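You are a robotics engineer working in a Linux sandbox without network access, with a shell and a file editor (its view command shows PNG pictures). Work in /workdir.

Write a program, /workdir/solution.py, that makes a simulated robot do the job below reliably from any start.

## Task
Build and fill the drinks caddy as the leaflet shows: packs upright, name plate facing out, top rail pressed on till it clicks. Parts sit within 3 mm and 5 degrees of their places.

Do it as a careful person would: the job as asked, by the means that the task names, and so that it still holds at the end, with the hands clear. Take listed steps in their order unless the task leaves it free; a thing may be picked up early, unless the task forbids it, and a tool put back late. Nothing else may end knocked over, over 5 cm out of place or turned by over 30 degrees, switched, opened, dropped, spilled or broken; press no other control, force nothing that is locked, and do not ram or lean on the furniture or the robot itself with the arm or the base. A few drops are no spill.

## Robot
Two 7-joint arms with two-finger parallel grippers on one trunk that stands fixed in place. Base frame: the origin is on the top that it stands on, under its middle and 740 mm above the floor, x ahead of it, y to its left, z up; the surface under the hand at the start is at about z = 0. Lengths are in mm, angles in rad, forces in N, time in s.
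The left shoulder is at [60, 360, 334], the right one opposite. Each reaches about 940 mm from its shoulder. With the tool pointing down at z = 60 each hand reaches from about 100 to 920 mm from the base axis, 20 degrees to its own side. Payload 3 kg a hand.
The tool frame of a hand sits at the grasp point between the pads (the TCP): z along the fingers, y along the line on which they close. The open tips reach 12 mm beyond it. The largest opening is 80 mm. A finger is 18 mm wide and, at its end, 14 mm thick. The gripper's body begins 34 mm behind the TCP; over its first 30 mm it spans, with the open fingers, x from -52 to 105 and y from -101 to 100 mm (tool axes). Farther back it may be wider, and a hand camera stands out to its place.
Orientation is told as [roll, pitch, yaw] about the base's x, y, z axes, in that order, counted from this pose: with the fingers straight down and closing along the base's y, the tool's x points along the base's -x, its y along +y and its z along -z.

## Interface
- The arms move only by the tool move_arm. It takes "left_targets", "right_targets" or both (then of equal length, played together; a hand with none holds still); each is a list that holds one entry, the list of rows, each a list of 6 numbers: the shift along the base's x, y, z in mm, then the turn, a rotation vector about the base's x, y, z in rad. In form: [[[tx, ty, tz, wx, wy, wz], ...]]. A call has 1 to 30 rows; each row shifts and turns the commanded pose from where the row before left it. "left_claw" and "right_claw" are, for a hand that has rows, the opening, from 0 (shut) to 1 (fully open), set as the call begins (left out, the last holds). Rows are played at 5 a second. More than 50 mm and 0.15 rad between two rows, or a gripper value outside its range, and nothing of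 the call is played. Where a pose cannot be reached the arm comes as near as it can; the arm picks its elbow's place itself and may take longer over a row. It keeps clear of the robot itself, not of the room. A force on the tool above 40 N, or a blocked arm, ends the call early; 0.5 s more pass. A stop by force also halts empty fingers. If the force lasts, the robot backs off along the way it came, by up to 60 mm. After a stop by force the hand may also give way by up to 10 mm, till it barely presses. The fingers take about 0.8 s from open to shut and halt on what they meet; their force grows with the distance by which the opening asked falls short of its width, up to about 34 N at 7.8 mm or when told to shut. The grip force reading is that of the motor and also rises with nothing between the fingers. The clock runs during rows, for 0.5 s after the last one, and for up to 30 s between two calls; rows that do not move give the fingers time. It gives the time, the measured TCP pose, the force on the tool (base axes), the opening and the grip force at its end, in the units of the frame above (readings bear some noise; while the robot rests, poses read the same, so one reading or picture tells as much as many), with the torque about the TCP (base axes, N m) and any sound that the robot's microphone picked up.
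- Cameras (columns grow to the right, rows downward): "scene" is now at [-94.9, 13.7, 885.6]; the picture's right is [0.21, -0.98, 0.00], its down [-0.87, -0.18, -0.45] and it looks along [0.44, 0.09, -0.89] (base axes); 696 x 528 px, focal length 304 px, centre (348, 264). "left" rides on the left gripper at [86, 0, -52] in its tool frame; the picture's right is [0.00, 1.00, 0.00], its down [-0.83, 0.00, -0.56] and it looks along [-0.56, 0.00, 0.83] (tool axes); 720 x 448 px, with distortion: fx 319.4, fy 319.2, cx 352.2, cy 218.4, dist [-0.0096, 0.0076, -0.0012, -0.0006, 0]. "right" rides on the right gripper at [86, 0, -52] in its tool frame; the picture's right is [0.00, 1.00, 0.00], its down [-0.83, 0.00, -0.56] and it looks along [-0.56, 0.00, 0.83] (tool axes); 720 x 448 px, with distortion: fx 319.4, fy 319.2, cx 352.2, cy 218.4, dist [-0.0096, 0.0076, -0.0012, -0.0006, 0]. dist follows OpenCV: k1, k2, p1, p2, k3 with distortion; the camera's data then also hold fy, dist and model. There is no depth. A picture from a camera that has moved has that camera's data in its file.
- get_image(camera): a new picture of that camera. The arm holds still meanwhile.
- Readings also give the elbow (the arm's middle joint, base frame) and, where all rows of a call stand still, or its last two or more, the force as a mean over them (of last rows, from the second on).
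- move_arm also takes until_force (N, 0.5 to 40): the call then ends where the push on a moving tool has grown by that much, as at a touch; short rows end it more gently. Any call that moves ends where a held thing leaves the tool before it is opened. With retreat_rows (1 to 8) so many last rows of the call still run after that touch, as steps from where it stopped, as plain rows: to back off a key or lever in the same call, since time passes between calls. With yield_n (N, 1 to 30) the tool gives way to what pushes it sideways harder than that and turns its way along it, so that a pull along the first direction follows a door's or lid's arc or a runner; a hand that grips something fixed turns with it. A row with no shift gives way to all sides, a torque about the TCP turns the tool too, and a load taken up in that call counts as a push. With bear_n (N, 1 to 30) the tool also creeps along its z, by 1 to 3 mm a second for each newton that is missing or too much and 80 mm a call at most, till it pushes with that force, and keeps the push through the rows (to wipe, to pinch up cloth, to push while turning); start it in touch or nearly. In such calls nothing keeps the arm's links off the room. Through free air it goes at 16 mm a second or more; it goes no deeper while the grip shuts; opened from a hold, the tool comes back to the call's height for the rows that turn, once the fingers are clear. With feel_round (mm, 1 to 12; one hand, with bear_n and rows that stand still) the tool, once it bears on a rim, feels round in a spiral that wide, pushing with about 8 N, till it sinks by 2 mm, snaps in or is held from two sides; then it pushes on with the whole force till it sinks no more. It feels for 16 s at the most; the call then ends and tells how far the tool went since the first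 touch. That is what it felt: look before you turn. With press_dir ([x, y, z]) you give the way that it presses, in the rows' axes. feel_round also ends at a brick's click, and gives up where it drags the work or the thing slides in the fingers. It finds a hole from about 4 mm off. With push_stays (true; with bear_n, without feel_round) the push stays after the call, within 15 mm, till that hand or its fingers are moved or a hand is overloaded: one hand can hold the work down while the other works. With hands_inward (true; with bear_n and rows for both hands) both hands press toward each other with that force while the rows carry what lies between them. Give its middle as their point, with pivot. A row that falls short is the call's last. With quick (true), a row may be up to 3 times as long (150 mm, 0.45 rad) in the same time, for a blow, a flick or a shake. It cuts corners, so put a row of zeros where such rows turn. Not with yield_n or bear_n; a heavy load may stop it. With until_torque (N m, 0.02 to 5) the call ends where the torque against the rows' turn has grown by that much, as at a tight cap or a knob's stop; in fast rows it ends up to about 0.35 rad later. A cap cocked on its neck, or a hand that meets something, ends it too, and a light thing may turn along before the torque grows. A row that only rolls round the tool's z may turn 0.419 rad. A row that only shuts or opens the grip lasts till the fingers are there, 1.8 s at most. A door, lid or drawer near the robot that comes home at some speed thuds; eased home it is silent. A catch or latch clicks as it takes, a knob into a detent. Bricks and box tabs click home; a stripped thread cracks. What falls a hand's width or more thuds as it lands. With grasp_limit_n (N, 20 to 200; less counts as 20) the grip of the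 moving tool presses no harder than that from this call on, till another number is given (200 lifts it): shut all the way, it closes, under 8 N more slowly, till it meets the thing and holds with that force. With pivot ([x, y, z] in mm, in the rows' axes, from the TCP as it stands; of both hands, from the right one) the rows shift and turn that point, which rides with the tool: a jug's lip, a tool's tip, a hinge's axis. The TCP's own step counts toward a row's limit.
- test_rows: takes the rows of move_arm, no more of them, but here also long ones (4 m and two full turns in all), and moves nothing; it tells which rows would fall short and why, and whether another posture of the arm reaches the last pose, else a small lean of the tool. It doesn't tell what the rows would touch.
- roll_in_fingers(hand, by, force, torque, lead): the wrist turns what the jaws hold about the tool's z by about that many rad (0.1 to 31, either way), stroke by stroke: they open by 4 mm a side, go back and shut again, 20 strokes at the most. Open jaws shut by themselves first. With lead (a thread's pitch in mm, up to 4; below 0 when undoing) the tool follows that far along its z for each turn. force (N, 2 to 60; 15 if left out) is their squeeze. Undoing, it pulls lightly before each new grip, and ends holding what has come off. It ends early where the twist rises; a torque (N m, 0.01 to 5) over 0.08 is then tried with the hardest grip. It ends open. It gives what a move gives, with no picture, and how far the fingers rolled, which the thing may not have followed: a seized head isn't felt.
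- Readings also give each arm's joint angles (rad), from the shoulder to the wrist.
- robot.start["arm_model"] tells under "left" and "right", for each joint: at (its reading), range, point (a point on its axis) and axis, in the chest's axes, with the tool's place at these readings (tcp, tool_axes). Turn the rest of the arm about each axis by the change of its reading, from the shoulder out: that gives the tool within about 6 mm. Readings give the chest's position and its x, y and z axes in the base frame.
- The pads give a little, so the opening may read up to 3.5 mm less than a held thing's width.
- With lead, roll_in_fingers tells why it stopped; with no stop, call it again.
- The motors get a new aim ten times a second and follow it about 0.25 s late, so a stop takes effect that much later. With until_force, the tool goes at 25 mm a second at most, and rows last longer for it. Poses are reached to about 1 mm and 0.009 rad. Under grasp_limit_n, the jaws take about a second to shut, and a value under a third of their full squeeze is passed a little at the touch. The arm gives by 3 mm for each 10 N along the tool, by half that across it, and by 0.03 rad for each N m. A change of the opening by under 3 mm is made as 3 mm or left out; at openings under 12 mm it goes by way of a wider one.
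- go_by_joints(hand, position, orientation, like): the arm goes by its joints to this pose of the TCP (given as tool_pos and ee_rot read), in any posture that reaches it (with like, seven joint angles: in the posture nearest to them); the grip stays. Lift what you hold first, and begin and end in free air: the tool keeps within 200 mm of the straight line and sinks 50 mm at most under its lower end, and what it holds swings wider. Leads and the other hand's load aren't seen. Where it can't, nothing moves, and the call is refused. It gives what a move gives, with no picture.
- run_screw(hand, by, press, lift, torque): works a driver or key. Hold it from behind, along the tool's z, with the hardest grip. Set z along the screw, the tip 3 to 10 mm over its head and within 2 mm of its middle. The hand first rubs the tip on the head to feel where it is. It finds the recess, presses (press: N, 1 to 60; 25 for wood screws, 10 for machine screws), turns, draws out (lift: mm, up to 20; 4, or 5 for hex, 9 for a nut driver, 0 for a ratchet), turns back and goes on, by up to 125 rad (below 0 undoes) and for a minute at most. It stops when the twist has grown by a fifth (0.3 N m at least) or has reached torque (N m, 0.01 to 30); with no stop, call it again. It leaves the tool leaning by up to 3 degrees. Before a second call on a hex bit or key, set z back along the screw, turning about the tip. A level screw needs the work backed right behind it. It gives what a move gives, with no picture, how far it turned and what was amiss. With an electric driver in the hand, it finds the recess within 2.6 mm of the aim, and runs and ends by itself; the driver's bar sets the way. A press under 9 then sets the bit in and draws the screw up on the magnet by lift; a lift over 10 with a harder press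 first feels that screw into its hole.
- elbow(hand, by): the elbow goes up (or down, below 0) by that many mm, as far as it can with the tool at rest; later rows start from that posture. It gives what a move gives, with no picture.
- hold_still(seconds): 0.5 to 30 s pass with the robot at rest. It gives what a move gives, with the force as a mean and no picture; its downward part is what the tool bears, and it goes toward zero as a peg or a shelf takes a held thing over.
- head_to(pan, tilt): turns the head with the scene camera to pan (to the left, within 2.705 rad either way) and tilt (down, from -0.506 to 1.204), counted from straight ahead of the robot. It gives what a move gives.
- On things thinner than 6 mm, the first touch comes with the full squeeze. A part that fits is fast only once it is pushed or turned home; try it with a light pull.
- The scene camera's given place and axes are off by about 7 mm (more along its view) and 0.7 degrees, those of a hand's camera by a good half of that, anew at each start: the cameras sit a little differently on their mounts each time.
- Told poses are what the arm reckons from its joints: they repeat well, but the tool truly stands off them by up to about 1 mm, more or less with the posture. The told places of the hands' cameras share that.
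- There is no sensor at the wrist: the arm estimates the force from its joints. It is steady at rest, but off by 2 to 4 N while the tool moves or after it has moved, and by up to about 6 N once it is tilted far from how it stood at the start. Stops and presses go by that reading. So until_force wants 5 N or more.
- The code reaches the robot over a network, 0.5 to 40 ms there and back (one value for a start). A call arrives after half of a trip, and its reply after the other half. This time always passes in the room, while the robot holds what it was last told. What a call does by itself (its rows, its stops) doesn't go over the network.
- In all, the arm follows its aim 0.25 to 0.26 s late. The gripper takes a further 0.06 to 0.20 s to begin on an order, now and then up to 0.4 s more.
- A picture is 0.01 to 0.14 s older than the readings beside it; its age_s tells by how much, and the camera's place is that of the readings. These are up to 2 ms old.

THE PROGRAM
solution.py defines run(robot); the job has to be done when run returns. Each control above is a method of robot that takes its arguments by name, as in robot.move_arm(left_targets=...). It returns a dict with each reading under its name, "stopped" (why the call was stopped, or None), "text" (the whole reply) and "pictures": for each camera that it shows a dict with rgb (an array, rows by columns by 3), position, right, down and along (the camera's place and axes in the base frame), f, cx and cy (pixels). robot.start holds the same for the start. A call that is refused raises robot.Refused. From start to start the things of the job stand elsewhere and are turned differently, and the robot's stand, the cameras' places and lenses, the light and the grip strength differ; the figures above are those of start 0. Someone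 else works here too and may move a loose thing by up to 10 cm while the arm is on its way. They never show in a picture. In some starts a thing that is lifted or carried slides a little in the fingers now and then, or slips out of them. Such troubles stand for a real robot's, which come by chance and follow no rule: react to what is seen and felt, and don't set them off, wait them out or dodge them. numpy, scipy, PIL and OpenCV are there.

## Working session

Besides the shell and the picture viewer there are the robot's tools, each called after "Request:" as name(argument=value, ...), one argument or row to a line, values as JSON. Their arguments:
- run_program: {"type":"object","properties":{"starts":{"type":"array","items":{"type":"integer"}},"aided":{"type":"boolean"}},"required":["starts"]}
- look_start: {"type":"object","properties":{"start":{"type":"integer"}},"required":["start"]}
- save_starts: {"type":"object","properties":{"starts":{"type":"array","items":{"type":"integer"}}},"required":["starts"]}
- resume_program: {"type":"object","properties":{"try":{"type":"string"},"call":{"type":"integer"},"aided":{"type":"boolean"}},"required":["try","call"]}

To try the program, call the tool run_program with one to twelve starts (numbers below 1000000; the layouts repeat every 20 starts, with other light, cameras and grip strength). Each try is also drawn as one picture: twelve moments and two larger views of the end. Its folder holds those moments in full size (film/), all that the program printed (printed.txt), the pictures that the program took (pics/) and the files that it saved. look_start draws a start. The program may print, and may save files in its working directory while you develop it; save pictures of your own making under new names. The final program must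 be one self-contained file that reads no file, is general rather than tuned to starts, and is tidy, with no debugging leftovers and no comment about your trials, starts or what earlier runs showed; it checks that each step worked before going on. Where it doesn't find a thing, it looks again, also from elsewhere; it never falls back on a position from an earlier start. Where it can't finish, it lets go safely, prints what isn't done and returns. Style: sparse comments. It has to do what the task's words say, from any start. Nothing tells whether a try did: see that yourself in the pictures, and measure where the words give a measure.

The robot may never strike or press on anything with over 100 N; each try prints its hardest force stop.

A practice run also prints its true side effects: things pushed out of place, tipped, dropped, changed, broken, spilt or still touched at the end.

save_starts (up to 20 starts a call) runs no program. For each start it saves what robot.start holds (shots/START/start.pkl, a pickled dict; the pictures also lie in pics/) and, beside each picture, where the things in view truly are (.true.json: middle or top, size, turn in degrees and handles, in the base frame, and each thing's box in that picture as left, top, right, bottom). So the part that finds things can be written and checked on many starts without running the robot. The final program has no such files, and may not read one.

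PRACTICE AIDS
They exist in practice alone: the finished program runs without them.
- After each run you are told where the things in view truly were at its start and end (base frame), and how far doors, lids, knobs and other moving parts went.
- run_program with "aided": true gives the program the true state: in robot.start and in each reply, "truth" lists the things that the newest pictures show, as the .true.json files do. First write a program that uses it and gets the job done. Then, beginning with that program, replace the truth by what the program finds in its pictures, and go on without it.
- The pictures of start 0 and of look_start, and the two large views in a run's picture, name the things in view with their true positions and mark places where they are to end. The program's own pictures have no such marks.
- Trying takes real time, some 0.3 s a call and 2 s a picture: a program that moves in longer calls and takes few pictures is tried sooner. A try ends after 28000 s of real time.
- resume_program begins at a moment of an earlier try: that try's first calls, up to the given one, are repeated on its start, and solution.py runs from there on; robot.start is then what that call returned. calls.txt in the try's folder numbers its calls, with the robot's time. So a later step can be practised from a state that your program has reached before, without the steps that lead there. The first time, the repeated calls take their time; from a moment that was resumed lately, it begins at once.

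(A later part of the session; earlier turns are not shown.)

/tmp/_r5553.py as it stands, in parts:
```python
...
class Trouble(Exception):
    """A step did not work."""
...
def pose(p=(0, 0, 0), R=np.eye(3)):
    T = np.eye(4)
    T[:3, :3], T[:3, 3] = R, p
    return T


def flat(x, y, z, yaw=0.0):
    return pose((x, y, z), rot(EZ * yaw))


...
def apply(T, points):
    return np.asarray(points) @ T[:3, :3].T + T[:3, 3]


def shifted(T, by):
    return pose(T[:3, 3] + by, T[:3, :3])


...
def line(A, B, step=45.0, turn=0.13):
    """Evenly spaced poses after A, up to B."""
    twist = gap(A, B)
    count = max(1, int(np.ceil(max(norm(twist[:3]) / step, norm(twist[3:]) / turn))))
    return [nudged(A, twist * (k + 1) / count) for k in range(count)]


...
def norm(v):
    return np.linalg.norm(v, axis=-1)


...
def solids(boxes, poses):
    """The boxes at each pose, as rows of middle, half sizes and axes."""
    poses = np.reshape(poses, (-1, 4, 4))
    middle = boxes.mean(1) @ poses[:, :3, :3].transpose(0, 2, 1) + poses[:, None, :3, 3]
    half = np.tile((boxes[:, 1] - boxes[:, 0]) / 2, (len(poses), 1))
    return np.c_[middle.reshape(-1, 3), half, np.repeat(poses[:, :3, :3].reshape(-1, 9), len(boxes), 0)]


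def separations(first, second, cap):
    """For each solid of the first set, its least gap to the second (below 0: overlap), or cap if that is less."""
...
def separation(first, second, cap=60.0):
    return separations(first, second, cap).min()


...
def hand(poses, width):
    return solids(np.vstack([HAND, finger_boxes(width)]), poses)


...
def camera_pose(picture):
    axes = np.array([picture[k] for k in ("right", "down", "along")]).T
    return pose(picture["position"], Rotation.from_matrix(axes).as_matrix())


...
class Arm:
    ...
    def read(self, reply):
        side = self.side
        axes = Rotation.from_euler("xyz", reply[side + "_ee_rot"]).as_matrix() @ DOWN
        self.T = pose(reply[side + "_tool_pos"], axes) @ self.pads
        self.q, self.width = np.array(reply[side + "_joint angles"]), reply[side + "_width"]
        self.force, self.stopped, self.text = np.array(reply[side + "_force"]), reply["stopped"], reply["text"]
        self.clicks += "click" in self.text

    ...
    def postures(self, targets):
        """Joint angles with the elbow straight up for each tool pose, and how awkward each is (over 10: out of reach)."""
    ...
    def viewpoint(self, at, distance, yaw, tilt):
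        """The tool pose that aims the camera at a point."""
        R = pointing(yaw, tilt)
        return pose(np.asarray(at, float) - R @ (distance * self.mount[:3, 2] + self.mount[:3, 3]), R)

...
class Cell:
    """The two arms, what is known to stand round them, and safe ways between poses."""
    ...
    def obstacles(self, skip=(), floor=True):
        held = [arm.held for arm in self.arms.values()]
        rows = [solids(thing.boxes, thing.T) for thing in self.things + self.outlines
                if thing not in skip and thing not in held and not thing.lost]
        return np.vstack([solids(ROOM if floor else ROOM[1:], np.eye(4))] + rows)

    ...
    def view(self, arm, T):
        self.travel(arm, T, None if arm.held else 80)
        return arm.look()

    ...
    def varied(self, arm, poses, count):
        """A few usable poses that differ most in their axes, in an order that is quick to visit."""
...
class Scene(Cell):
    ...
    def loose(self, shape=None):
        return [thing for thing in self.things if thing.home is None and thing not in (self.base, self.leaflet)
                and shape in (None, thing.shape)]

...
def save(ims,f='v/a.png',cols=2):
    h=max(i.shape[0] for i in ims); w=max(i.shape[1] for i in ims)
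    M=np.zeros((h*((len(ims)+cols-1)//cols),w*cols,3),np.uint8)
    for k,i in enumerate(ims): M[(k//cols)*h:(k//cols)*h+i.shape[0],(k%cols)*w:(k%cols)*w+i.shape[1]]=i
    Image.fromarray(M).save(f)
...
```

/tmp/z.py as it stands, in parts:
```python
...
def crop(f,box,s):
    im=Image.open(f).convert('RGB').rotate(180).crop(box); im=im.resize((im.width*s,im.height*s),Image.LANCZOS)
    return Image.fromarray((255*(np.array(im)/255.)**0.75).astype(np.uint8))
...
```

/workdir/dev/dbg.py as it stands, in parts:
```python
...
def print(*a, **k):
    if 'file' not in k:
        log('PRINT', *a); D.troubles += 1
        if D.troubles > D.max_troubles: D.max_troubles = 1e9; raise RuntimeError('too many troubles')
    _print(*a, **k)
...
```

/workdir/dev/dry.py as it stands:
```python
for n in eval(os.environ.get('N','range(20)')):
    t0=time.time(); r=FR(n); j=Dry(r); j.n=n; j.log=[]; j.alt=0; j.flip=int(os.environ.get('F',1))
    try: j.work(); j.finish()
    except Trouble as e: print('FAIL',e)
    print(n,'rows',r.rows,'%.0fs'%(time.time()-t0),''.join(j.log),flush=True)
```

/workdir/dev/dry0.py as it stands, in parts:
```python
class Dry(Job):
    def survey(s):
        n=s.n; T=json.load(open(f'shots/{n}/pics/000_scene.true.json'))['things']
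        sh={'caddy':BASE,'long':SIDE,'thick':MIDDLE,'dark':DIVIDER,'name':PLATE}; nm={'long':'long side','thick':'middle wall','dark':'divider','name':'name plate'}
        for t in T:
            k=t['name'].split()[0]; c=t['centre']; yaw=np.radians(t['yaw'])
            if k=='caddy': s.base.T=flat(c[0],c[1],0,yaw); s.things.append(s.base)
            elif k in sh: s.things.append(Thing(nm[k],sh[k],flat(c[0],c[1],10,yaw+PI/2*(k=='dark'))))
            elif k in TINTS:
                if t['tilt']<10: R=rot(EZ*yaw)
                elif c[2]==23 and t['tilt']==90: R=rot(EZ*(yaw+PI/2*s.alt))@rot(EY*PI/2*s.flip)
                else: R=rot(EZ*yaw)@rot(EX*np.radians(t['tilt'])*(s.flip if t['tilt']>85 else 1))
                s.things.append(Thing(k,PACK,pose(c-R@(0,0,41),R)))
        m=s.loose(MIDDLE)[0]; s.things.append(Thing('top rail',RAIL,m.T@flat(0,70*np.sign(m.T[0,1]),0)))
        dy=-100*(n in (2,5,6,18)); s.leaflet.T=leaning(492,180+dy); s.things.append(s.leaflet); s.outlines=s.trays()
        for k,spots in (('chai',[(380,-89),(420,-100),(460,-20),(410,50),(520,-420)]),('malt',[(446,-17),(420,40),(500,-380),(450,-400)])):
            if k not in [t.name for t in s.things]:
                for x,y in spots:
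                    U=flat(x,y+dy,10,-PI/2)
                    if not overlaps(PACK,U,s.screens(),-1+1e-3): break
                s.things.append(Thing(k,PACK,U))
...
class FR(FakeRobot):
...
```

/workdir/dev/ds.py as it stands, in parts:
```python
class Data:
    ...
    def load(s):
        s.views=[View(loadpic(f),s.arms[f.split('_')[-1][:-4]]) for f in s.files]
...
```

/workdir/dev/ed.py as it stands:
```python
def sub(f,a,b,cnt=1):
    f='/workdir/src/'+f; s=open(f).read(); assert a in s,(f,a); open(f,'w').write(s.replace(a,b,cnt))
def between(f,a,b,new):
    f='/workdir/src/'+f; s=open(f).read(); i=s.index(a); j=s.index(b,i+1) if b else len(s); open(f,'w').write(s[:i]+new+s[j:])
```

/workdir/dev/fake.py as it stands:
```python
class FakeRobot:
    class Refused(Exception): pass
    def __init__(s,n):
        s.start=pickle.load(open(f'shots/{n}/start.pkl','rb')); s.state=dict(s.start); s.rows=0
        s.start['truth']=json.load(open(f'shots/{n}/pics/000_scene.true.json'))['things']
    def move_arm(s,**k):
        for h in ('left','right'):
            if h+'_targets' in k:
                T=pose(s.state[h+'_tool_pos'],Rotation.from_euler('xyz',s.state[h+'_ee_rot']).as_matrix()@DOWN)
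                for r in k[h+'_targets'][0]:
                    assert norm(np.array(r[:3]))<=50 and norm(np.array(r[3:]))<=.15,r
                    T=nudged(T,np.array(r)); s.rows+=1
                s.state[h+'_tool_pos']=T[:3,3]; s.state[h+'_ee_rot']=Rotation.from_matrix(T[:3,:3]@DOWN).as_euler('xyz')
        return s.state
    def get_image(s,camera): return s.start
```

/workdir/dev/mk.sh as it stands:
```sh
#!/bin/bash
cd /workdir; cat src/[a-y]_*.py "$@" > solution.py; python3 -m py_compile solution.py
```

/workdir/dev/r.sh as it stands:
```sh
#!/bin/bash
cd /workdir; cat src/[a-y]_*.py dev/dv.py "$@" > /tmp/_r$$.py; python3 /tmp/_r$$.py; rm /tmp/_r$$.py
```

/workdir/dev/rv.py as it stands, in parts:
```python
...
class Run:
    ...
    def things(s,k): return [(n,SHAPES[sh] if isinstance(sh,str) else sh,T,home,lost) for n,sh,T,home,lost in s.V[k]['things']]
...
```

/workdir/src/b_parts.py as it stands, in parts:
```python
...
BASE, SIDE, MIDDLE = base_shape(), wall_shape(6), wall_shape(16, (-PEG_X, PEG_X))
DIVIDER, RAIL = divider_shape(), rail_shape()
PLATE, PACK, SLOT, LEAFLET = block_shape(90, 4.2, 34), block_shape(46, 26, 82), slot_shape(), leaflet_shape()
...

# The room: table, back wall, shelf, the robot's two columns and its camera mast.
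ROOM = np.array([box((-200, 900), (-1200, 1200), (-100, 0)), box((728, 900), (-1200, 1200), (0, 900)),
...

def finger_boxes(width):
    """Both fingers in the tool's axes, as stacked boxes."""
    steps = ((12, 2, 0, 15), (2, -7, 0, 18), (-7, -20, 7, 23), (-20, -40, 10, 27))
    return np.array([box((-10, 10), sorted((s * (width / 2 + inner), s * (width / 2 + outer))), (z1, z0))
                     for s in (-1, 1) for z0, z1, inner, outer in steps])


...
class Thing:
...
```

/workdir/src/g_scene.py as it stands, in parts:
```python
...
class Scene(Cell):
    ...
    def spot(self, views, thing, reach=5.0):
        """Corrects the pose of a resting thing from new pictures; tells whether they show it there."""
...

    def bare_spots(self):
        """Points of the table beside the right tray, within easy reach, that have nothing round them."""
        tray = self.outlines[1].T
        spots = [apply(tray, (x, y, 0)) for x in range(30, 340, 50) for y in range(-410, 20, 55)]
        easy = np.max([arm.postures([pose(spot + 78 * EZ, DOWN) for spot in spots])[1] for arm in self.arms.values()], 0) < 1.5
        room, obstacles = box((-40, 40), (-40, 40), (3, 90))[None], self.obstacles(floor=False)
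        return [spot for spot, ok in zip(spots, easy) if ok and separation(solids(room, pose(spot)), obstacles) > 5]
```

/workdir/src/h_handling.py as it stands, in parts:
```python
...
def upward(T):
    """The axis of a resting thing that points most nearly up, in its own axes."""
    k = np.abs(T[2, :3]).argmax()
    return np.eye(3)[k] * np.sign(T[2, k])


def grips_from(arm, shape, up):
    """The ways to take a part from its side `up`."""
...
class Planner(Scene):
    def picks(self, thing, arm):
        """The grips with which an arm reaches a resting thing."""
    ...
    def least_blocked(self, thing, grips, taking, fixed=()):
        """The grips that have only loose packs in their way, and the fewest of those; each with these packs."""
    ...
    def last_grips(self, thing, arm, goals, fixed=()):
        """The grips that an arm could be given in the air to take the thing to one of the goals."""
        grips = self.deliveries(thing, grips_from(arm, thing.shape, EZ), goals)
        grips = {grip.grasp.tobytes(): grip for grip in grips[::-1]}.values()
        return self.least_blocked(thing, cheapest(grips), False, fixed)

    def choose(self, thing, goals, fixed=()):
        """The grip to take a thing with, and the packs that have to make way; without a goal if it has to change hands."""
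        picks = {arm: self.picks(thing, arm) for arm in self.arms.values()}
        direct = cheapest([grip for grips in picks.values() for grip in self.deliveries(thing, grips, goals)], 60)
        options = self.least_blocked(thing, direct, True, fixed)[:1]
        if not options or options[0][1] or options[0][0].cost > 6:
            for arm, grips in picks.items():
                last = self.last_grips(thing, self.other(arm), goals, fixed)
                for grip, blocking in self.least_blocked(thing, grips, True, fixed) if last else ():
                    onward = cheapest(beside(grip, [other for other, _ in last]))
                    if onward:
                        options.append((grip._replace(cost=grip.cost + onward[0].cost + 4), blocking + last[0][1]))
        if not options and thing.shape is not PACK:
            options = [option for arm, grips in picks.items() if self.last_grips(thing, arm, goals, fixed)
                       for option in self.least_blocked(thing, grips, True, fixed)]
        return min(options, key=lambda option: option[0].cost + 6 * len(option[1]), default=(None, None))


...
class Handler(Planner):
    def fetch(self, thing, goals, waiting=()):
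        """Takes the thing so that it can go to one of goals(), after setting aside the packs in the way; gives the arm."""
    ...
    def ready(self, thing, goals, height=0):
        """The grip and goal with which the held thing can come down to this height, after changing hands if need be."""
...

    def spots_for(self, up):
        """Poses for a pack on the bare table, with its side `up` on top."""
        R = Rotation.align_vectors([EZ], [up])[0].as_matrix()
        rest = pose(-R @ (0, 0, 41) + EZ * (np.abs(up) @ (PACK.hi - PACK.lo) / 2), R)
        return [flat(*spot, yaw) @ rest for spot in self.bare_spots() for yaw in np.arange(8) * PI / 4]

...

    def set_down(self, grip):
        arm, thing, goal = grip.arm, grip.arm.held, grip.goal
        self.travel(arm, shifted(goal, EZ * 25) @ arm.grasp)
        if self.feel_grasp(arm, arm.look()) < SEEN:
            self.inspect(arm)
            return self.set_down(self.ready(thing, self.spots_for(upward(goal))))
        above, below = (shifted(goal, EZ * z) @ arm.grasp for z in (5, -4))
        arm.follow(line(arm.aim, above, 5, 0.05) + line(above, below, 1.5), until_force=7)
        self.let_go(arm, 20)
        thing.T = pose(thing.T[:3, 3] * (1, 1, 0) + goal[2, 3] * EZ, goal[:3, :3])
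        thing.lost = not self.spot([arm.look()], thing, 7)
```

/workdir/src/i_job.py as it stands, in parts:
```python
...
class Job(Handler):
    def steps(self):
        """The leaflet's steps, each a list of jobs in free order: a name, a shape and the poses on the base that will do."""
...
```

```bash
cd /workdir; python3 - <<'E'
from PIL import Image, ImageDraw
ids=[2,5,6,18,8,13]
M=Image.new('RGB',(2*900,3*520))
for k,n in enumerate(ids):
    im=Image.open(f'shots/{n}/pics/000_scene.png').convert('RGB').crop((50,100,650,446)).resize((900,519),Image.LANCZOS)
    ImageDraw.Draw(im).text((5,5),str(n),fill=(255,0,0)); M.paste(im,((k%2)*900,(k//2)*520))
M.save('v/m.png')
E
cat > /tmp/t.py <<'E'
Arm.look=lambda s:None
def PP(T): return np.r_[T[:3,3], np.degrees(np.arctan2(T[0,2],-T[2,2])), np.sign(T[1,1])].round(0)
n=8
r=FR(n); j=Dry(r); j.n=n; j.log=[]; j.alt=0; j.flip=1
j.survey()
for step in j.steps()[:3]:
    for name,shape,homes in step:
        t=[t for t in j.loose(shape) if t.name==name][0]; t.home=homes[0]; t.T=j.base.T@homes[0]
goals=j.goals(j.steps()[3][4][2]); obst=j.obstacles(j.loose(PACK))
for arm in j.arms.values():
    for g in grips_from(arm,DIVIDER,EZ):
        b=goals[0]@g.grasp
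        c=[float(round(arm.postures([shifted(b,EZ*z)])[1][0],1)) for z in (0,70)]
        if min(c)<50: print(arm.side,PP(g.grasp),'free',[float(round(separation(hand(shifted(b,EZ*z),g.width+3),o,30),1)) for z in (0,40) for o in (obst,obst[:6])],'put',c,arm.postures([b])[0][0].round(2))
E
OMP_NUM_THREADS=1 dev/r.sh dev/fake.py dev/dry0.py /tmp/t.py
```

```text
left [-23.   0.  42.  11.   1.] free [-56.1, -56.1, -56.1, -56.1] put [4.8, 100.0] [ 1.25 -0.05  0.    3.09  2.49  0.11 -2.84]
left [-23.   0.  42. -34.   1.] free [-5.8, -5.8, -5.8, -5.8] put [1.3, 1.6] [ 1.16 -0.03  0.    3.06 -0.39  0.7  -0.07]
left [-23.   0.  42. -46.   1.] free [-13.7, -7.0, -7.0, -7.0] put [0.2, 0.4] [ 1.23  0.1   0.    2.93 -0.34  0.9  -0.05]
left [-23.   0.  42.  11.  -1.] free [-56.1, -56.1, -56.1, -56.1] put [4.8, 100.0] [ 1.25 -0.05  0.    3.09  2.49  0.11  0.3 ]
left [-23.   0.  42. -34.  -1.] free [-5.8, -5.8, -5.8, -5.8] put [1.3, 1.6] [ 1.16 -0.03  0.    3.06 -0.39  0.7  -3.22]
left [-23.   0.  42. -46.  -1.] free [-14.4, -7.0, -7.0, -7.0] put [0.2, 0.4] [ 1.23  0.1   0.    2.93 -0.34  0.9  -3.19]
left [23.  0. 42. 22.  1.] free [-56.1, -56.1, -56.1, -56.1] put [3.1, 100.0] [ 1.22 -0.05  0.    3.06  2.57  0.26 -2.95]
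left [ 23.   0.  42. -22.   1.] free [-5.7, -5.7, -5.7, -5.7] put [1.4, 1.7] [ 1.17 -0.06  0.    3.08 -0.33  0.5  -0.11]
left [ 23.   0.  42. -34.   1.] free [-7.4, -7.4, -7.4, -7.4] put [0.3, 0.4] [ 1.25  0.05  0.    2.93 -0.3   0.75 -0.08]
left [ 23.   0.  42. -46.   1.] free [-8.0, -8.0, -8.0, -8.0] put [0.0, 0.0] [ 1.29  0.17  0.    2.8  -0.27  0.96 -0.06]
left [ 23.   0.  42. -22.  -1.] free [-5.7, -5.7, -5.7, -5.7] put [1.4, 1.8] [ 1.17 -0.06  0.    3.08 -0.33  0.5  -3.25]
left [23.  0. 42. 22. -1.] free [-56.1, -56.1, -56.1, -56.1] put [3.1, 100.0] [ 1.22 -0.05  0.    3.06  2.57  0.26  0.19]
left [ 23.   0.  42. -34.  -1.] free [-7.4, -7.4, -7.4, -7.4] put [0.3, 0.4] [ 1.25  0.05  0.    2.93 -0.3   0.75 -3.22]
left [ 23.   0.  42. -46.  -1.] free [-8.0, -8.0, -8.0, -8.0] put [0.0, 0.0] [ 1.29  0.17  0.    2.8  -0.27  0.96 -3.2 ]
right [ 23.   0.  42. -34.   1.] free [-7.4, -7.4, -7.4, -7.4] put [3.1, 1.6] [ 1.34  0.57  0.    2.48 -0.23 -0.51 -3.11]
right [ 23.   0.  42. -34.  -1.] free [-7.4, -7.4, -7.4, -7.4] put [3.1, 1.6] [ 1.34  0.57  0.    2.48 -0.23 -0.51  0.04]
```

View /workdir/v/m.png

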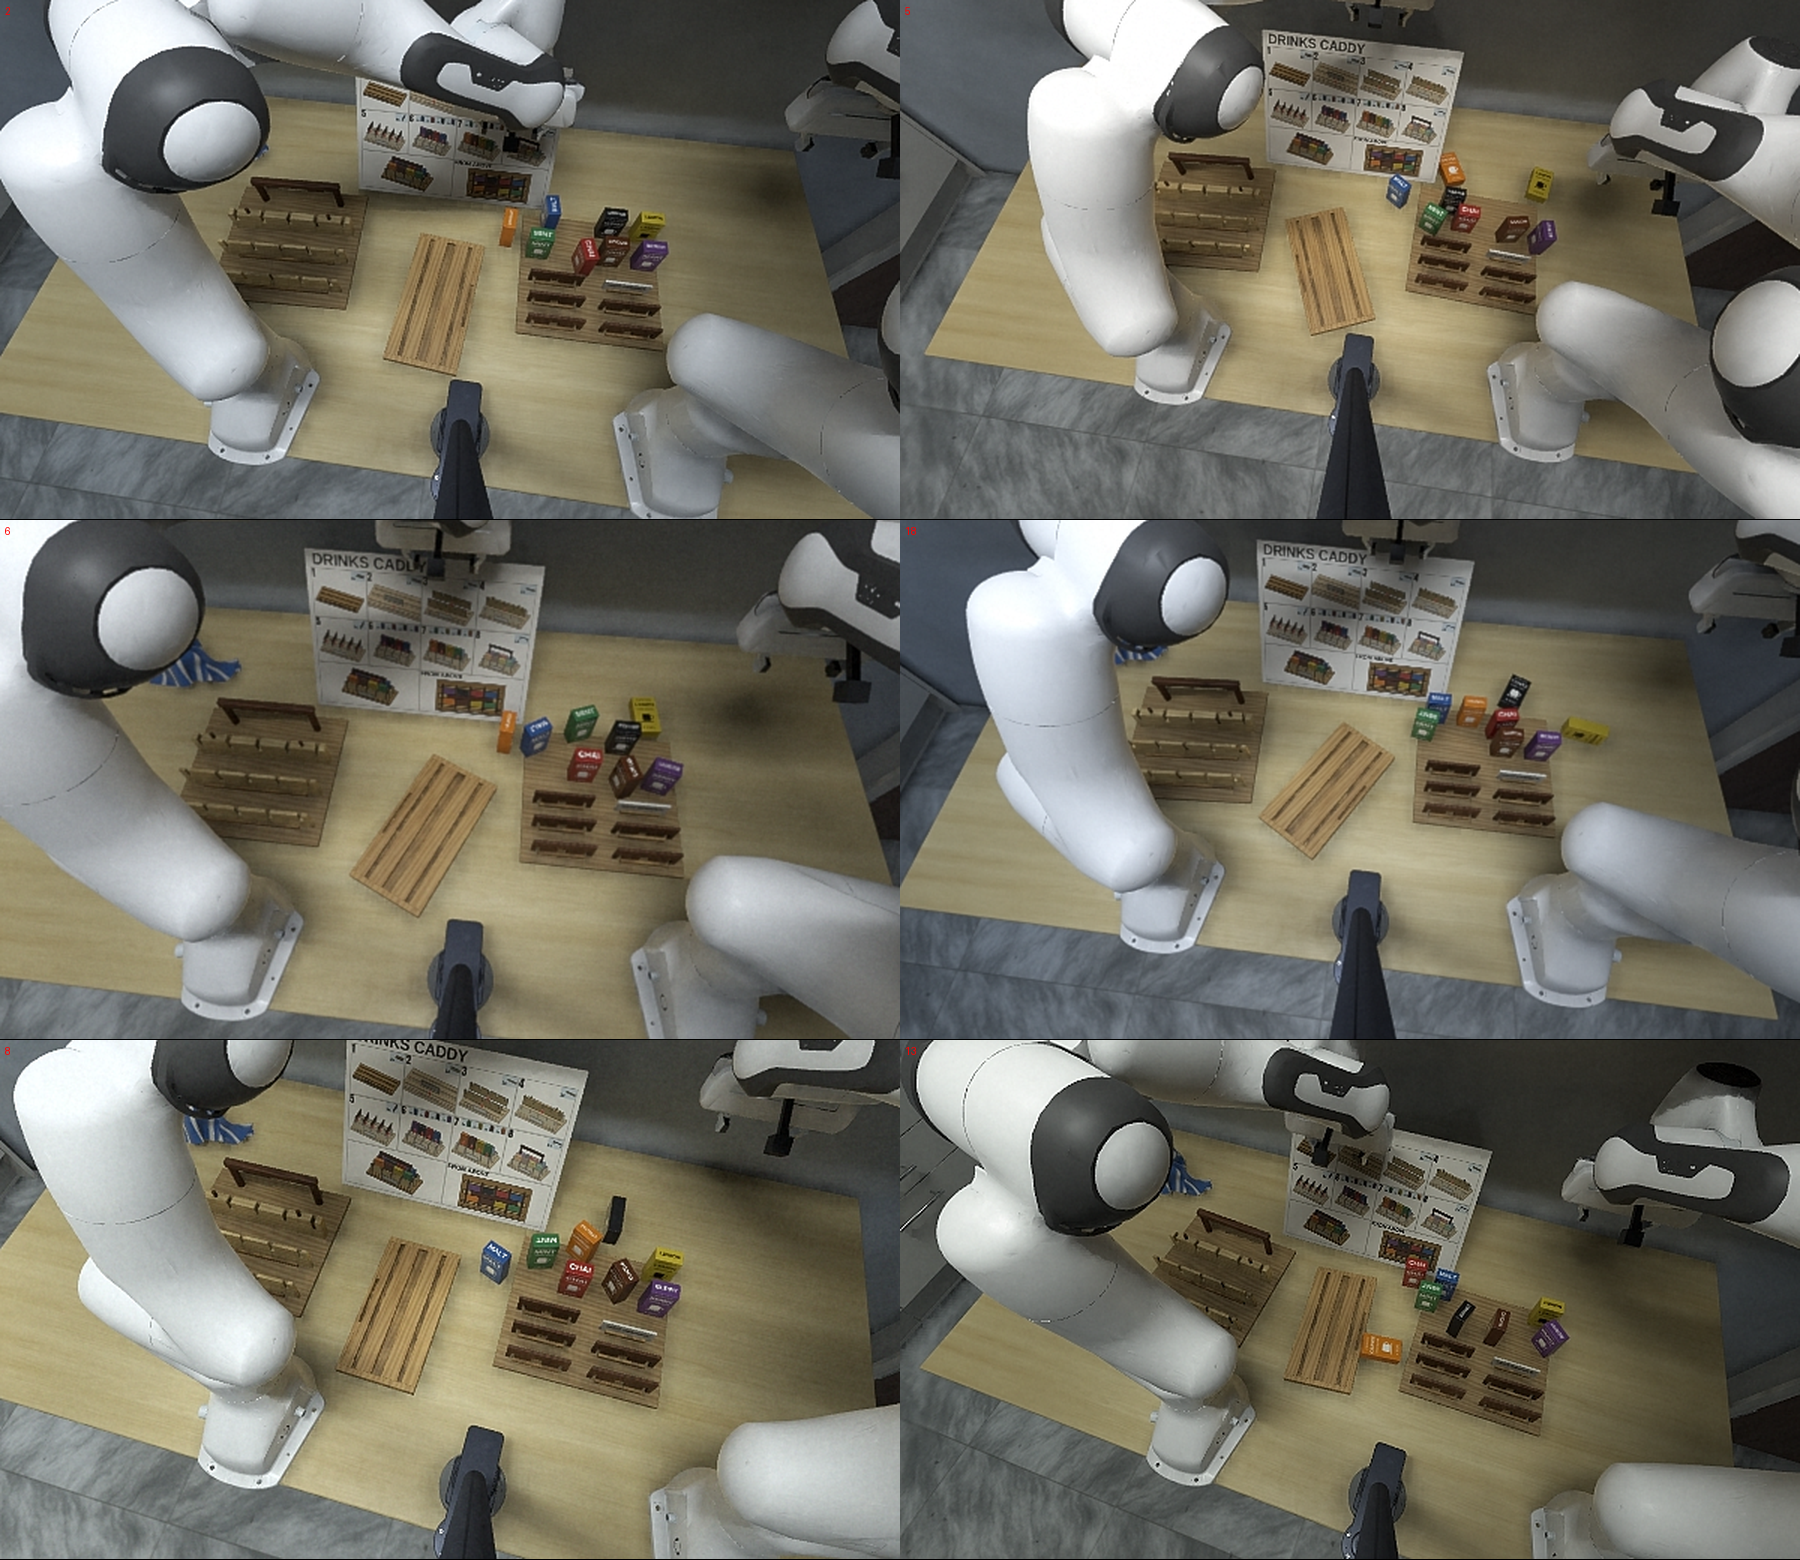

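```bash
cd /workdir; cat > /tmp/t.py <<'E'
ims=[]
for d in ('runs/012_start30','runs/012_start31','runs/011_start34','runs/009_start42','runs/009_start28'):
    for f in sorted(glob.glob(d+'/pics/*_[lr]*.png')):
        j=json.load(open(f.replace('.png','.json'))); T=camera_pose(j); c=apply(inv(T),[(30,0,150),(30,0,20)])
        uv=c[:,:2]/c[:,2:]*j['f']+(j['cx'],j['cy'])
        if (c[:,2]>0).all() and (uv>20).all() and (uv<(700,430)).all():
            im=np.array(Image.open(f).convert('RGB'))
            for B in (ROOM[3]*1.0,):
                B=B.copy(); B[1,2]=300; B[0,0]=-30
                P=np.where(CORNERS>0,B[1],B[0]); c=apply(inv(T),P); uv=(c[:,:2]/c[:,2:]*j['f']+(j['cx'],j['cy'])).astype(int)
                for a in range(8):
                    for b in range(a):
                        if np.abs(CORNERS[a]-CORNERS[b]).sum()==2 and c[a,2]>0 and c[b,2]>0: cv2.line(im,tuple(uv[a]),tuple(uv[b]),(255,0,0),1)
            ims.append(im[::-1,::-1]); print(f,T[:3,3])
save(ims[:12:2],'v/m.png',2)
E
dev/r.sh /tmp/t.py
```

```text
Traceback (most recent call last):
  File "/tmp/_r5623.py", line 1848, in <module>
    save(ims[:12:2],'v/m.png',2)
    ~~~~^^^^^^^^^^^^^^^^^^^^^^^^
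  File "/tmp/_r5623.py", line 1830, in save
    h=max(i.shape[0] for i in ims); w=max(i.shape[1] for i in ims)
ValueError: max() iterable argument is empty
```

View /workdir/v/m.png

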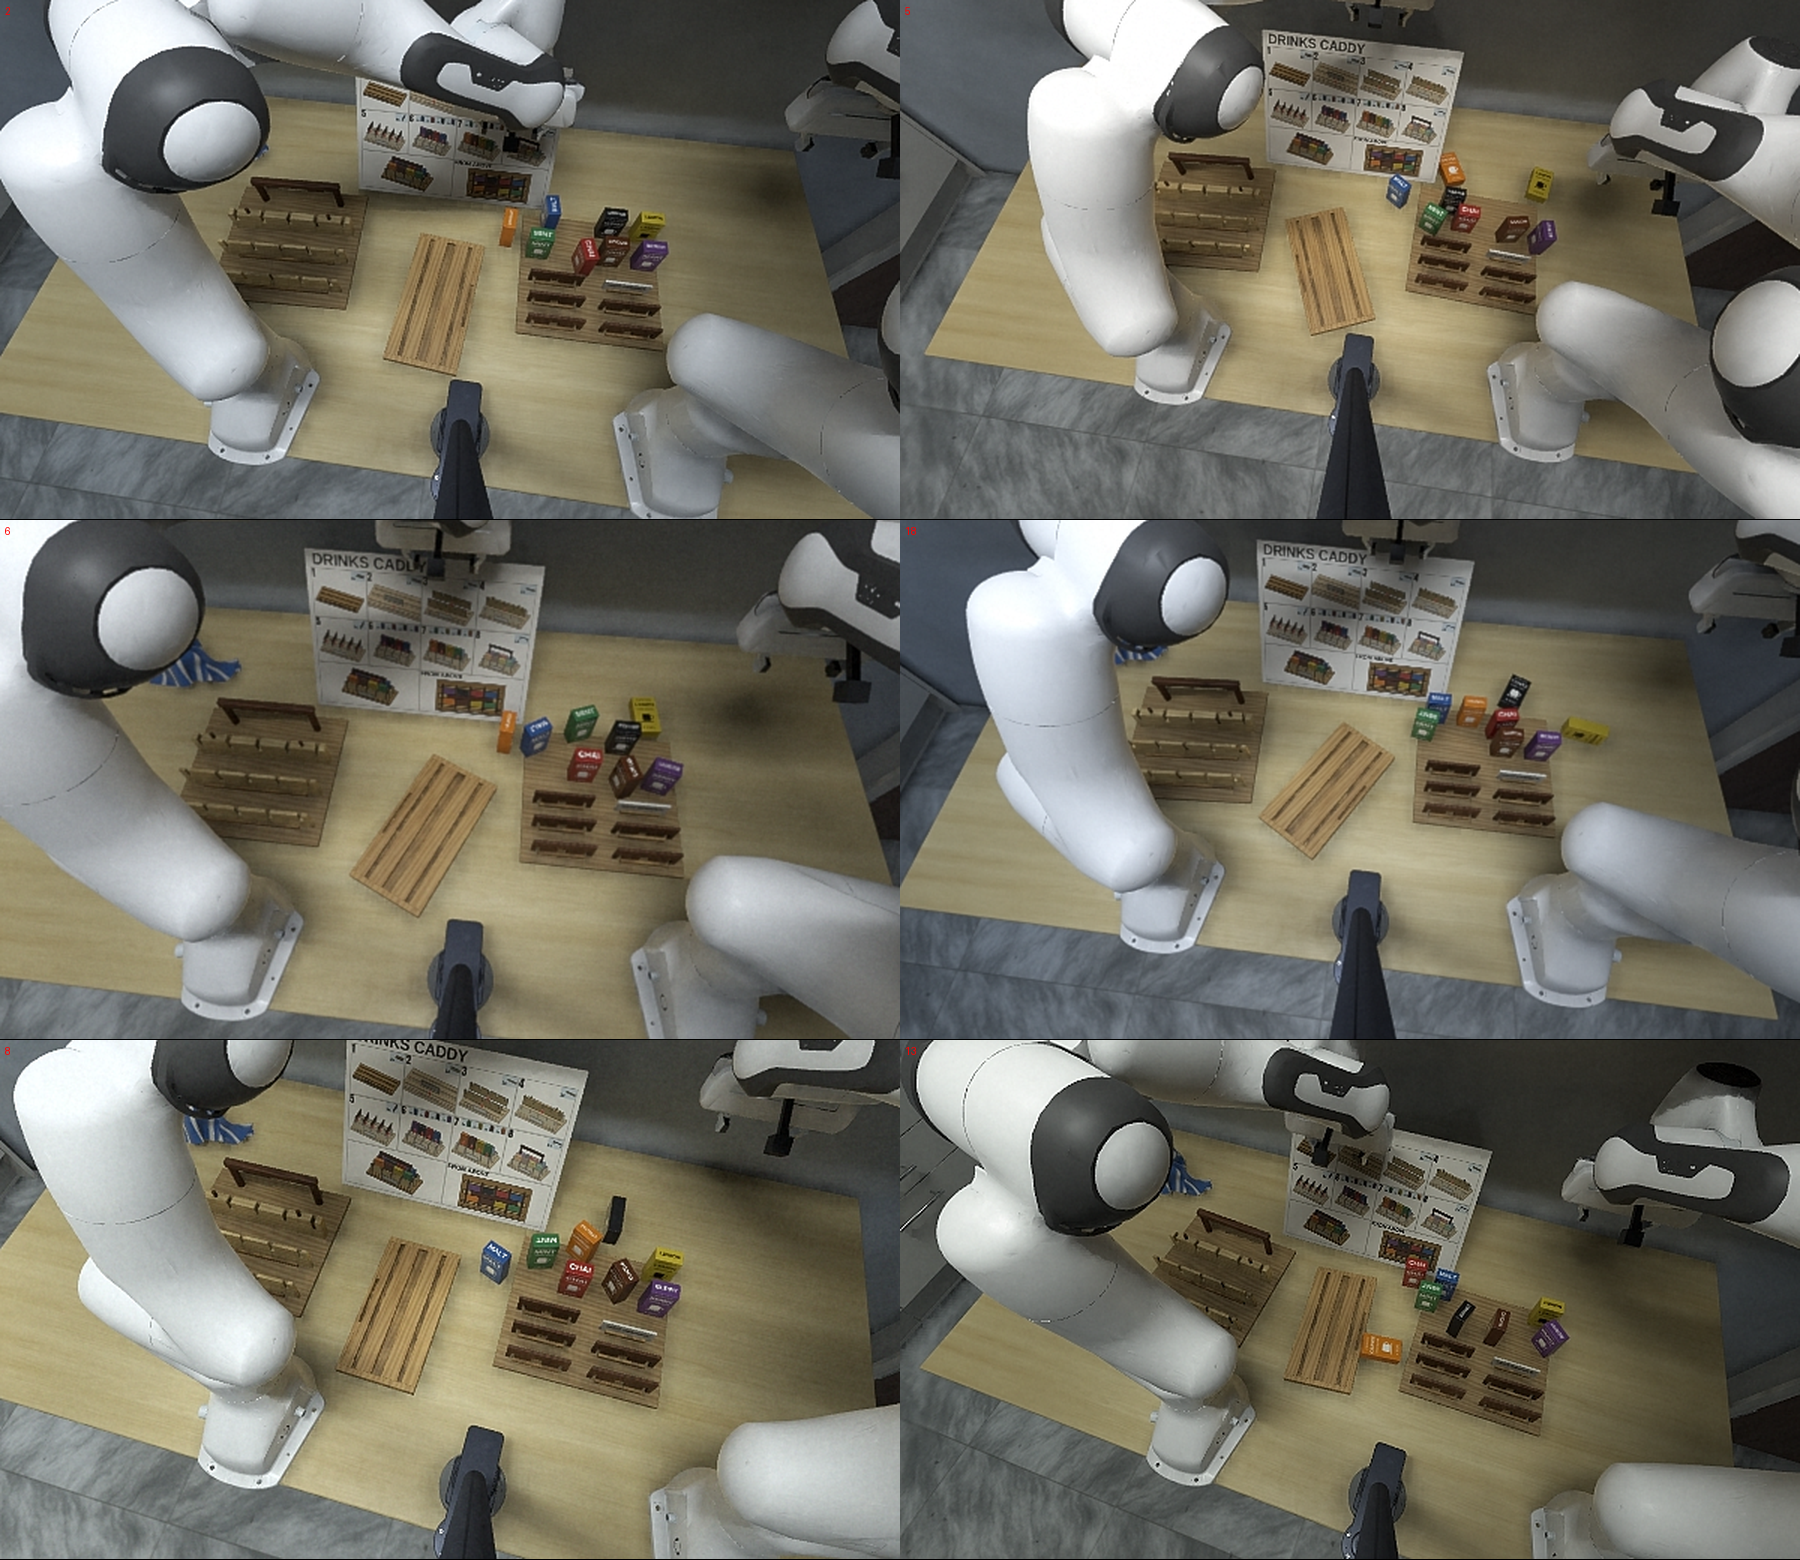

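```bash
cd /workdir; cat > /tmp/p.py <<'E'

def run(robot):
    c=Cell(robot); L,R=c.arms['left'],c.arms['right']
    for arm,at,ds in ((R,(30,0,150),(420,)),(L,(30,0,150),(420,)),(L,(60,-360,150),(500,)),(R,(60,360,150),(500,))):
        poses=[arm.viewpoint(at,d,yaw,tilt) for d in ds for yaw in np.arange(24)*PI/12 for tilt in (0,-0.3,-0.6)]
        poses=[T for T in poses if T[2,3]>170]
        for T in c.varied(arm,poses,2):
            try: c.view(arm,T); print(arm.side,T[:3,3])
            except Trouble as e: print(e)
E
dev/mk.sh /tmp/p.py
```

```text
(no output)
```

Request:
run_program(
  starts=[28],
)

```text
start 28: the program ran to its end; ended at 46 s after 13 calls; force stops 0; side effects: none; picture: runs/015_start28/film.png
truly, at the start (base frame, mm): caddy base middle [258.0, 196.0, 9.0], turned 178.0 degrees; long side middle [233.0, 507.0, 37.0], turned -90.0 degrees; long side middle [298.0, 507.0, 37.0], turned -90.0 degrees; thick middle wall middle [368.0, 508.0, 44.0], turned -90.0 degrees; dark divider middle [226.0, -55.0, 33.0], turned 0.0 degrees; dark divider middle [226.0, -195.0, 33.0], turned 0.0 degrees; dark divider middle [272.0, -55.0, 33.0], turned 0.0 degrees; dark divider middle [272.0, -195.0, 33.0], turned 0.0 degrees; dark divider middle [318.0, -55.0, 33.0], turned 0.0 degrees; name plate middle [318.0, -195.0, 27.0], turned -90.0 degrees; orange drink pack middle [457.0, -92.0, 51.0], turned -123.0 degrees; cocoa drink pack middle [396.0, -165.0, 51.0], turned 37.0 degrees; lemon drink pack middle [446.0, -233.0, 51.0], turned -90.0 degrees; mint drink pack middle [420.0, -23.0, 51.0], turned 106.0 degrees; berry drink pack middle [380.0, -233.0, 51.0], turned -90.0 degrees; coffee drink pack middle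 [544.0, -143.0, 23.0], turned 0.0 degrees
truly, at the end (base frame, mm): caddy base middle [258.0, 196.0, 9.0], turned 178.0 degrees; long side middle [233.0, 507.0, 37.0], turned -90.0 degrees; long side middle [298.0, 507.0, 37.0], turned -90.0 degrees; thick middle wall middle [368.0, 508.0, 44.0], turned -90.0 degrees; dark divider middle [226.0, -55.0, 33.0], turned 0.0 degrees; dark divider middle [226.0, -195.0, 33.0], turned 0.0 degrees; dark divider middle [272.0, -55.0, 33.0], turned 0.0 degrees; dark divider middle [272.0, -195.0, 33.0], turned 0.0 degrees; dark divider middle [318.0, -55.0, 33.0], turned 0.0 degrees; name plate middle [318.0, -195.0, 27.0], turned -90.0 degrees; orange drink pack middle [457.0, -92.0, 51.0], turned -123.0 degrees; cocoa drink pack middle [396.0, -165.0, 51.0], turned 37.0 degrees; lemon drink pack middle [446.0, -233.0, 51.0], turned -90.0 degrees; mint drink pack middle [420.0, -23.0, 51.0], turned 106.0 degrees; berry drink pack middle [380.0, -233.0, 51.0], turned -90.0 degrees; chai drink pack middle [380.0, -89.0, 51.0], turned -90.0 degrees
right [178.84361865  -1.53230271 444.82710765]
the right hand has no clear way
left [179.92061315   0.68248159 444.6747358 ]
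the left hand has no clear way
left [ 205.78221059 -106.02522919  437.1053879 ]
the left hand has no clear way
right [204.639537   106.51434764 437.58309195]
the right hand has no clear way
```

```bash
cd /workdir; cat > /tmp/t.py <<'E'
ims=[]
for f in sorted(glob.glob('runs/015_start28/pics/*_[lr]*.png'))[2:]:
    j=json.load(open(f.replace('.png','.json'))); T=camera_pose(j)
    im=np.array(Image.open(f).convert('RGB'))
    for B in ROOM[3:]:
        B=B.copy(); B[1,2]=400; B[0,0]=-30
        P=np.where(CORNERS>0,B[1],B[0]); c=apply(inv(T),P); uv=(c[:,:2]/c[:,2:]*j['f']+(j['cx'],j['cy'])).astype(int)
        for a in range(8):
            for b in range(a):
                if np.abs(CORNERS[a]-CORNERS[b]).sum()==2 and c[a,2]>0 and c[b,2]>0: cv2.line(im,tuple(uv[a]),tuple(uv[b]),(255,0,0),1)
    ims.append(im[::-1,::-1]); print(f,T[:3,3])
save(ims,'v/m.png',2)
E
dev/r.sh /tmp/t.py
```

```text
runs/015_start28/pics/004_right.png [263.4  -3.  497. ]
runs/015_start28/pics/011_left.png [266.9   1.3 497.8]
runs/015_start28/pics/014_left.png [254.4 -20.9 461.7]
runs/015_start28/pics/019_right.png [252.2  20.8 462. ]
```

View /workdir/v/m.png

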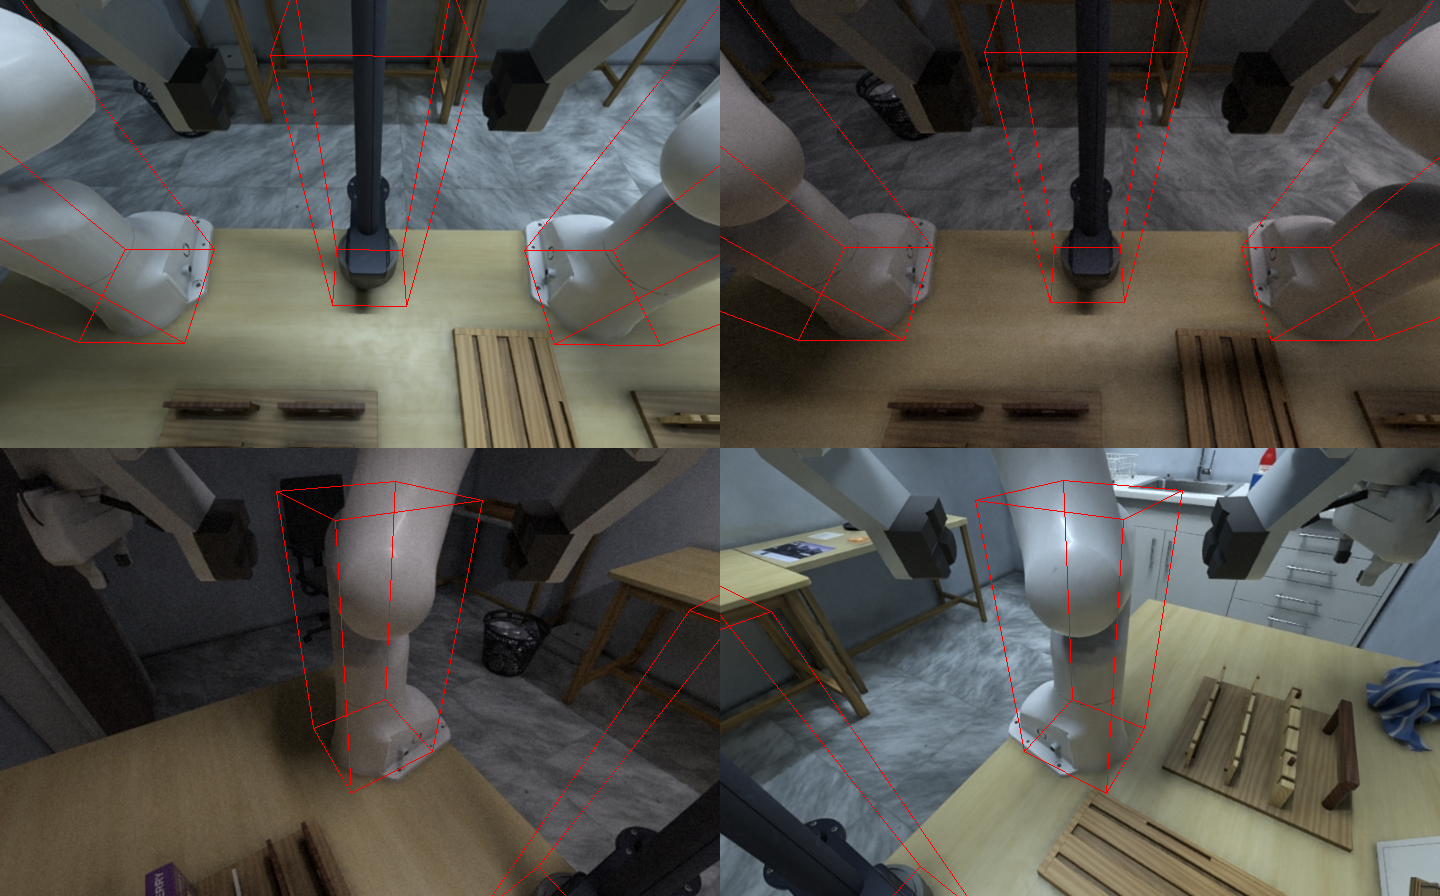

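```bash
cd /workdir; cat > /tmp/e.py <<'E'
from ed import *
between('b_parts.py',"# The room: table",'def finger_boxes','''# The room: table, back wall, shelf, the robot's camera mast with its foot, and its two columns.
ROOM = np.array([box((-200, 900), (-1200, 1200), (-100, 0)), box((728, 900), (-1200, 1200), (0, 900)),
                 box((425, 900), (-1200, 1200), (640, 900)),
                 box((-120, 10), (-30, 30), (0, 900)), box((-120, 55), (-55, 55), (0, 130)),
                 box((-100, 135), (280, 440), (0, 400)), box((-100, 135), (-440, -280), (0, 400))])


''')
between('g_scene.py','    def bare_spots(self):',None,'''    def bare_spots(self, shared):
        """Points of the table with nothing round them, which one hand reaches easily, or both if shared."""
        spots = np.array([(x, y, 0) for x in range(380, 670, 47) for y in range(-600, -90, 50)], float)
        costs = np.array([arm.postures([pose(spot + 78 * EZ, DOWN) for spot in spots])[1] for arm in self.arms.values()])
        easy = (costs.max(0) if shared else costs.min(0)) < 1.5
        room = separations(solids(box((-40, 40), (-40, 40), (3, 90))[None], [pose(spot) for spot in spots]),
                           self.obstacles(floor=False), 40)
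        return sorted(spots[easy & (room > 15)], key=lambda spot: -spot[1])[:8]
''')
between('h_handling.py','    def spots_for(self, up):','    def set_down','''    def spots_for(self, up, shared=False):
        """Poses for a pack on the bare table, with its side `up` on top."""
        R = Rotation.align_vectors([EZ], [up])[0].as_matrix()
        rest = pose(-R @ (0, 0, 41) + EZ * (np.abs(up) @ (PACK.hi - PACK.lo) / 2), R)
        return [flat(*spot, yaw) @ rest for spot in self.bare_spots(shared) for yaw in np.arange(8) * PI / 4]

    def set_aside(self, pack, waiting=()):
        """Stands a pack on a bare spot, or else lays it there as it lies."""
        for goals in (lambda: self.spots_for(EZ, True), lambda: self.spots_for(EZ), lambda: self.spots_for(upward(pack.T))):
            if self.fetch(pack, goals, waiting):
                return self.set_down(self.ready(pack, goals()))
        raise Trouble("the %s pack cannot be gripped" % pack.name)

''')
sub('h_handling.py','''            options = [option for arm, grips in picks.items() if self.last_grips(thing, arm, goals, fixed)
                       for option in self.least_blocked(thing, grips, True, fixed)]
''','''            options = [(grip._replace(cost=grip.cost + 15), blocking) for arm, grips in picks.items()
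                       if self.last_grips(thing, arm, goals, fixed) for grip, blocking in self.least_blocked(thing, grips, True, fixed)]
''')
E
PYTHONPATH=dev python3 /tmp/e.py
python3 - <<'E'
s=open('/workdir/dev/dry0.py').read()
s=s.replace("""        m=s.loose(MIDDLE)[0]""","""        dy=-100*(n in (2,5,6,18))
        for x,y in ((226,-55),(272,-55),(318,-55),(226,-195),(272,-195)):
            if min(norm(d.T[:2,3]-(x,y+dy)) for d in s.loose(DIVIDER))>30: s.things.append(Thing('divider',DIVIDER,flat(x,y+dy,10,PI/2)))
        m=s.loose(MIDDLE)[0]""")
s=s.replace("for k,spots in (('chai',","for k,spots in (('orange',[(457,-92),(460,-20),(410,50),(520,-420)]),('coffee',[(463,-125),(500,-380),(450,-400)]),('mint',[(420,-23),(410,50),(520,-420)]),('cocoa',[(396,-165),(500,-380),(450,-400)]),('chai',")
open('/workdir/dev/dry0.py','w').write(s)
E
(OMP_NUM_THREADS=1 N="(2,5,6,8,11,12)" dev/r.sh dev/fake.py dev/dry0.py dev/dry.py > /tmp/d1.txt 2>&1 &) ; OMP_NUM_THREADS=1 N="(16,17,18,19,7,9)" dev/r.sh dev/fake.py dev/dry0.py dev/dry.py 2>&1 | uniq; sleep 25; uniq /tmp/d1.txt
```

```text
Traceback (most recent call last):
  File "/tmp/_r5712.py", line 1906, in <module>
    try: j.work(); j.finish()
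         ~~~~~~^^
  File "/tmp/_r5712.py", line 1626, in work
    task, thing = self.easiest(self.todo[0])
                  ~~~~~~~~~~~~^^^^^^^^^^^^^^
  File "/tmp/_r5712.py", line 1620, in easiest
    return min(options, key=lambda option: option[0])[1:]
           ~~~^^^^^^^^^^^^^^^^^^^^^^^^^^^^^^^^^^^^^^^
ValueError: min() iterable argument is empty
```

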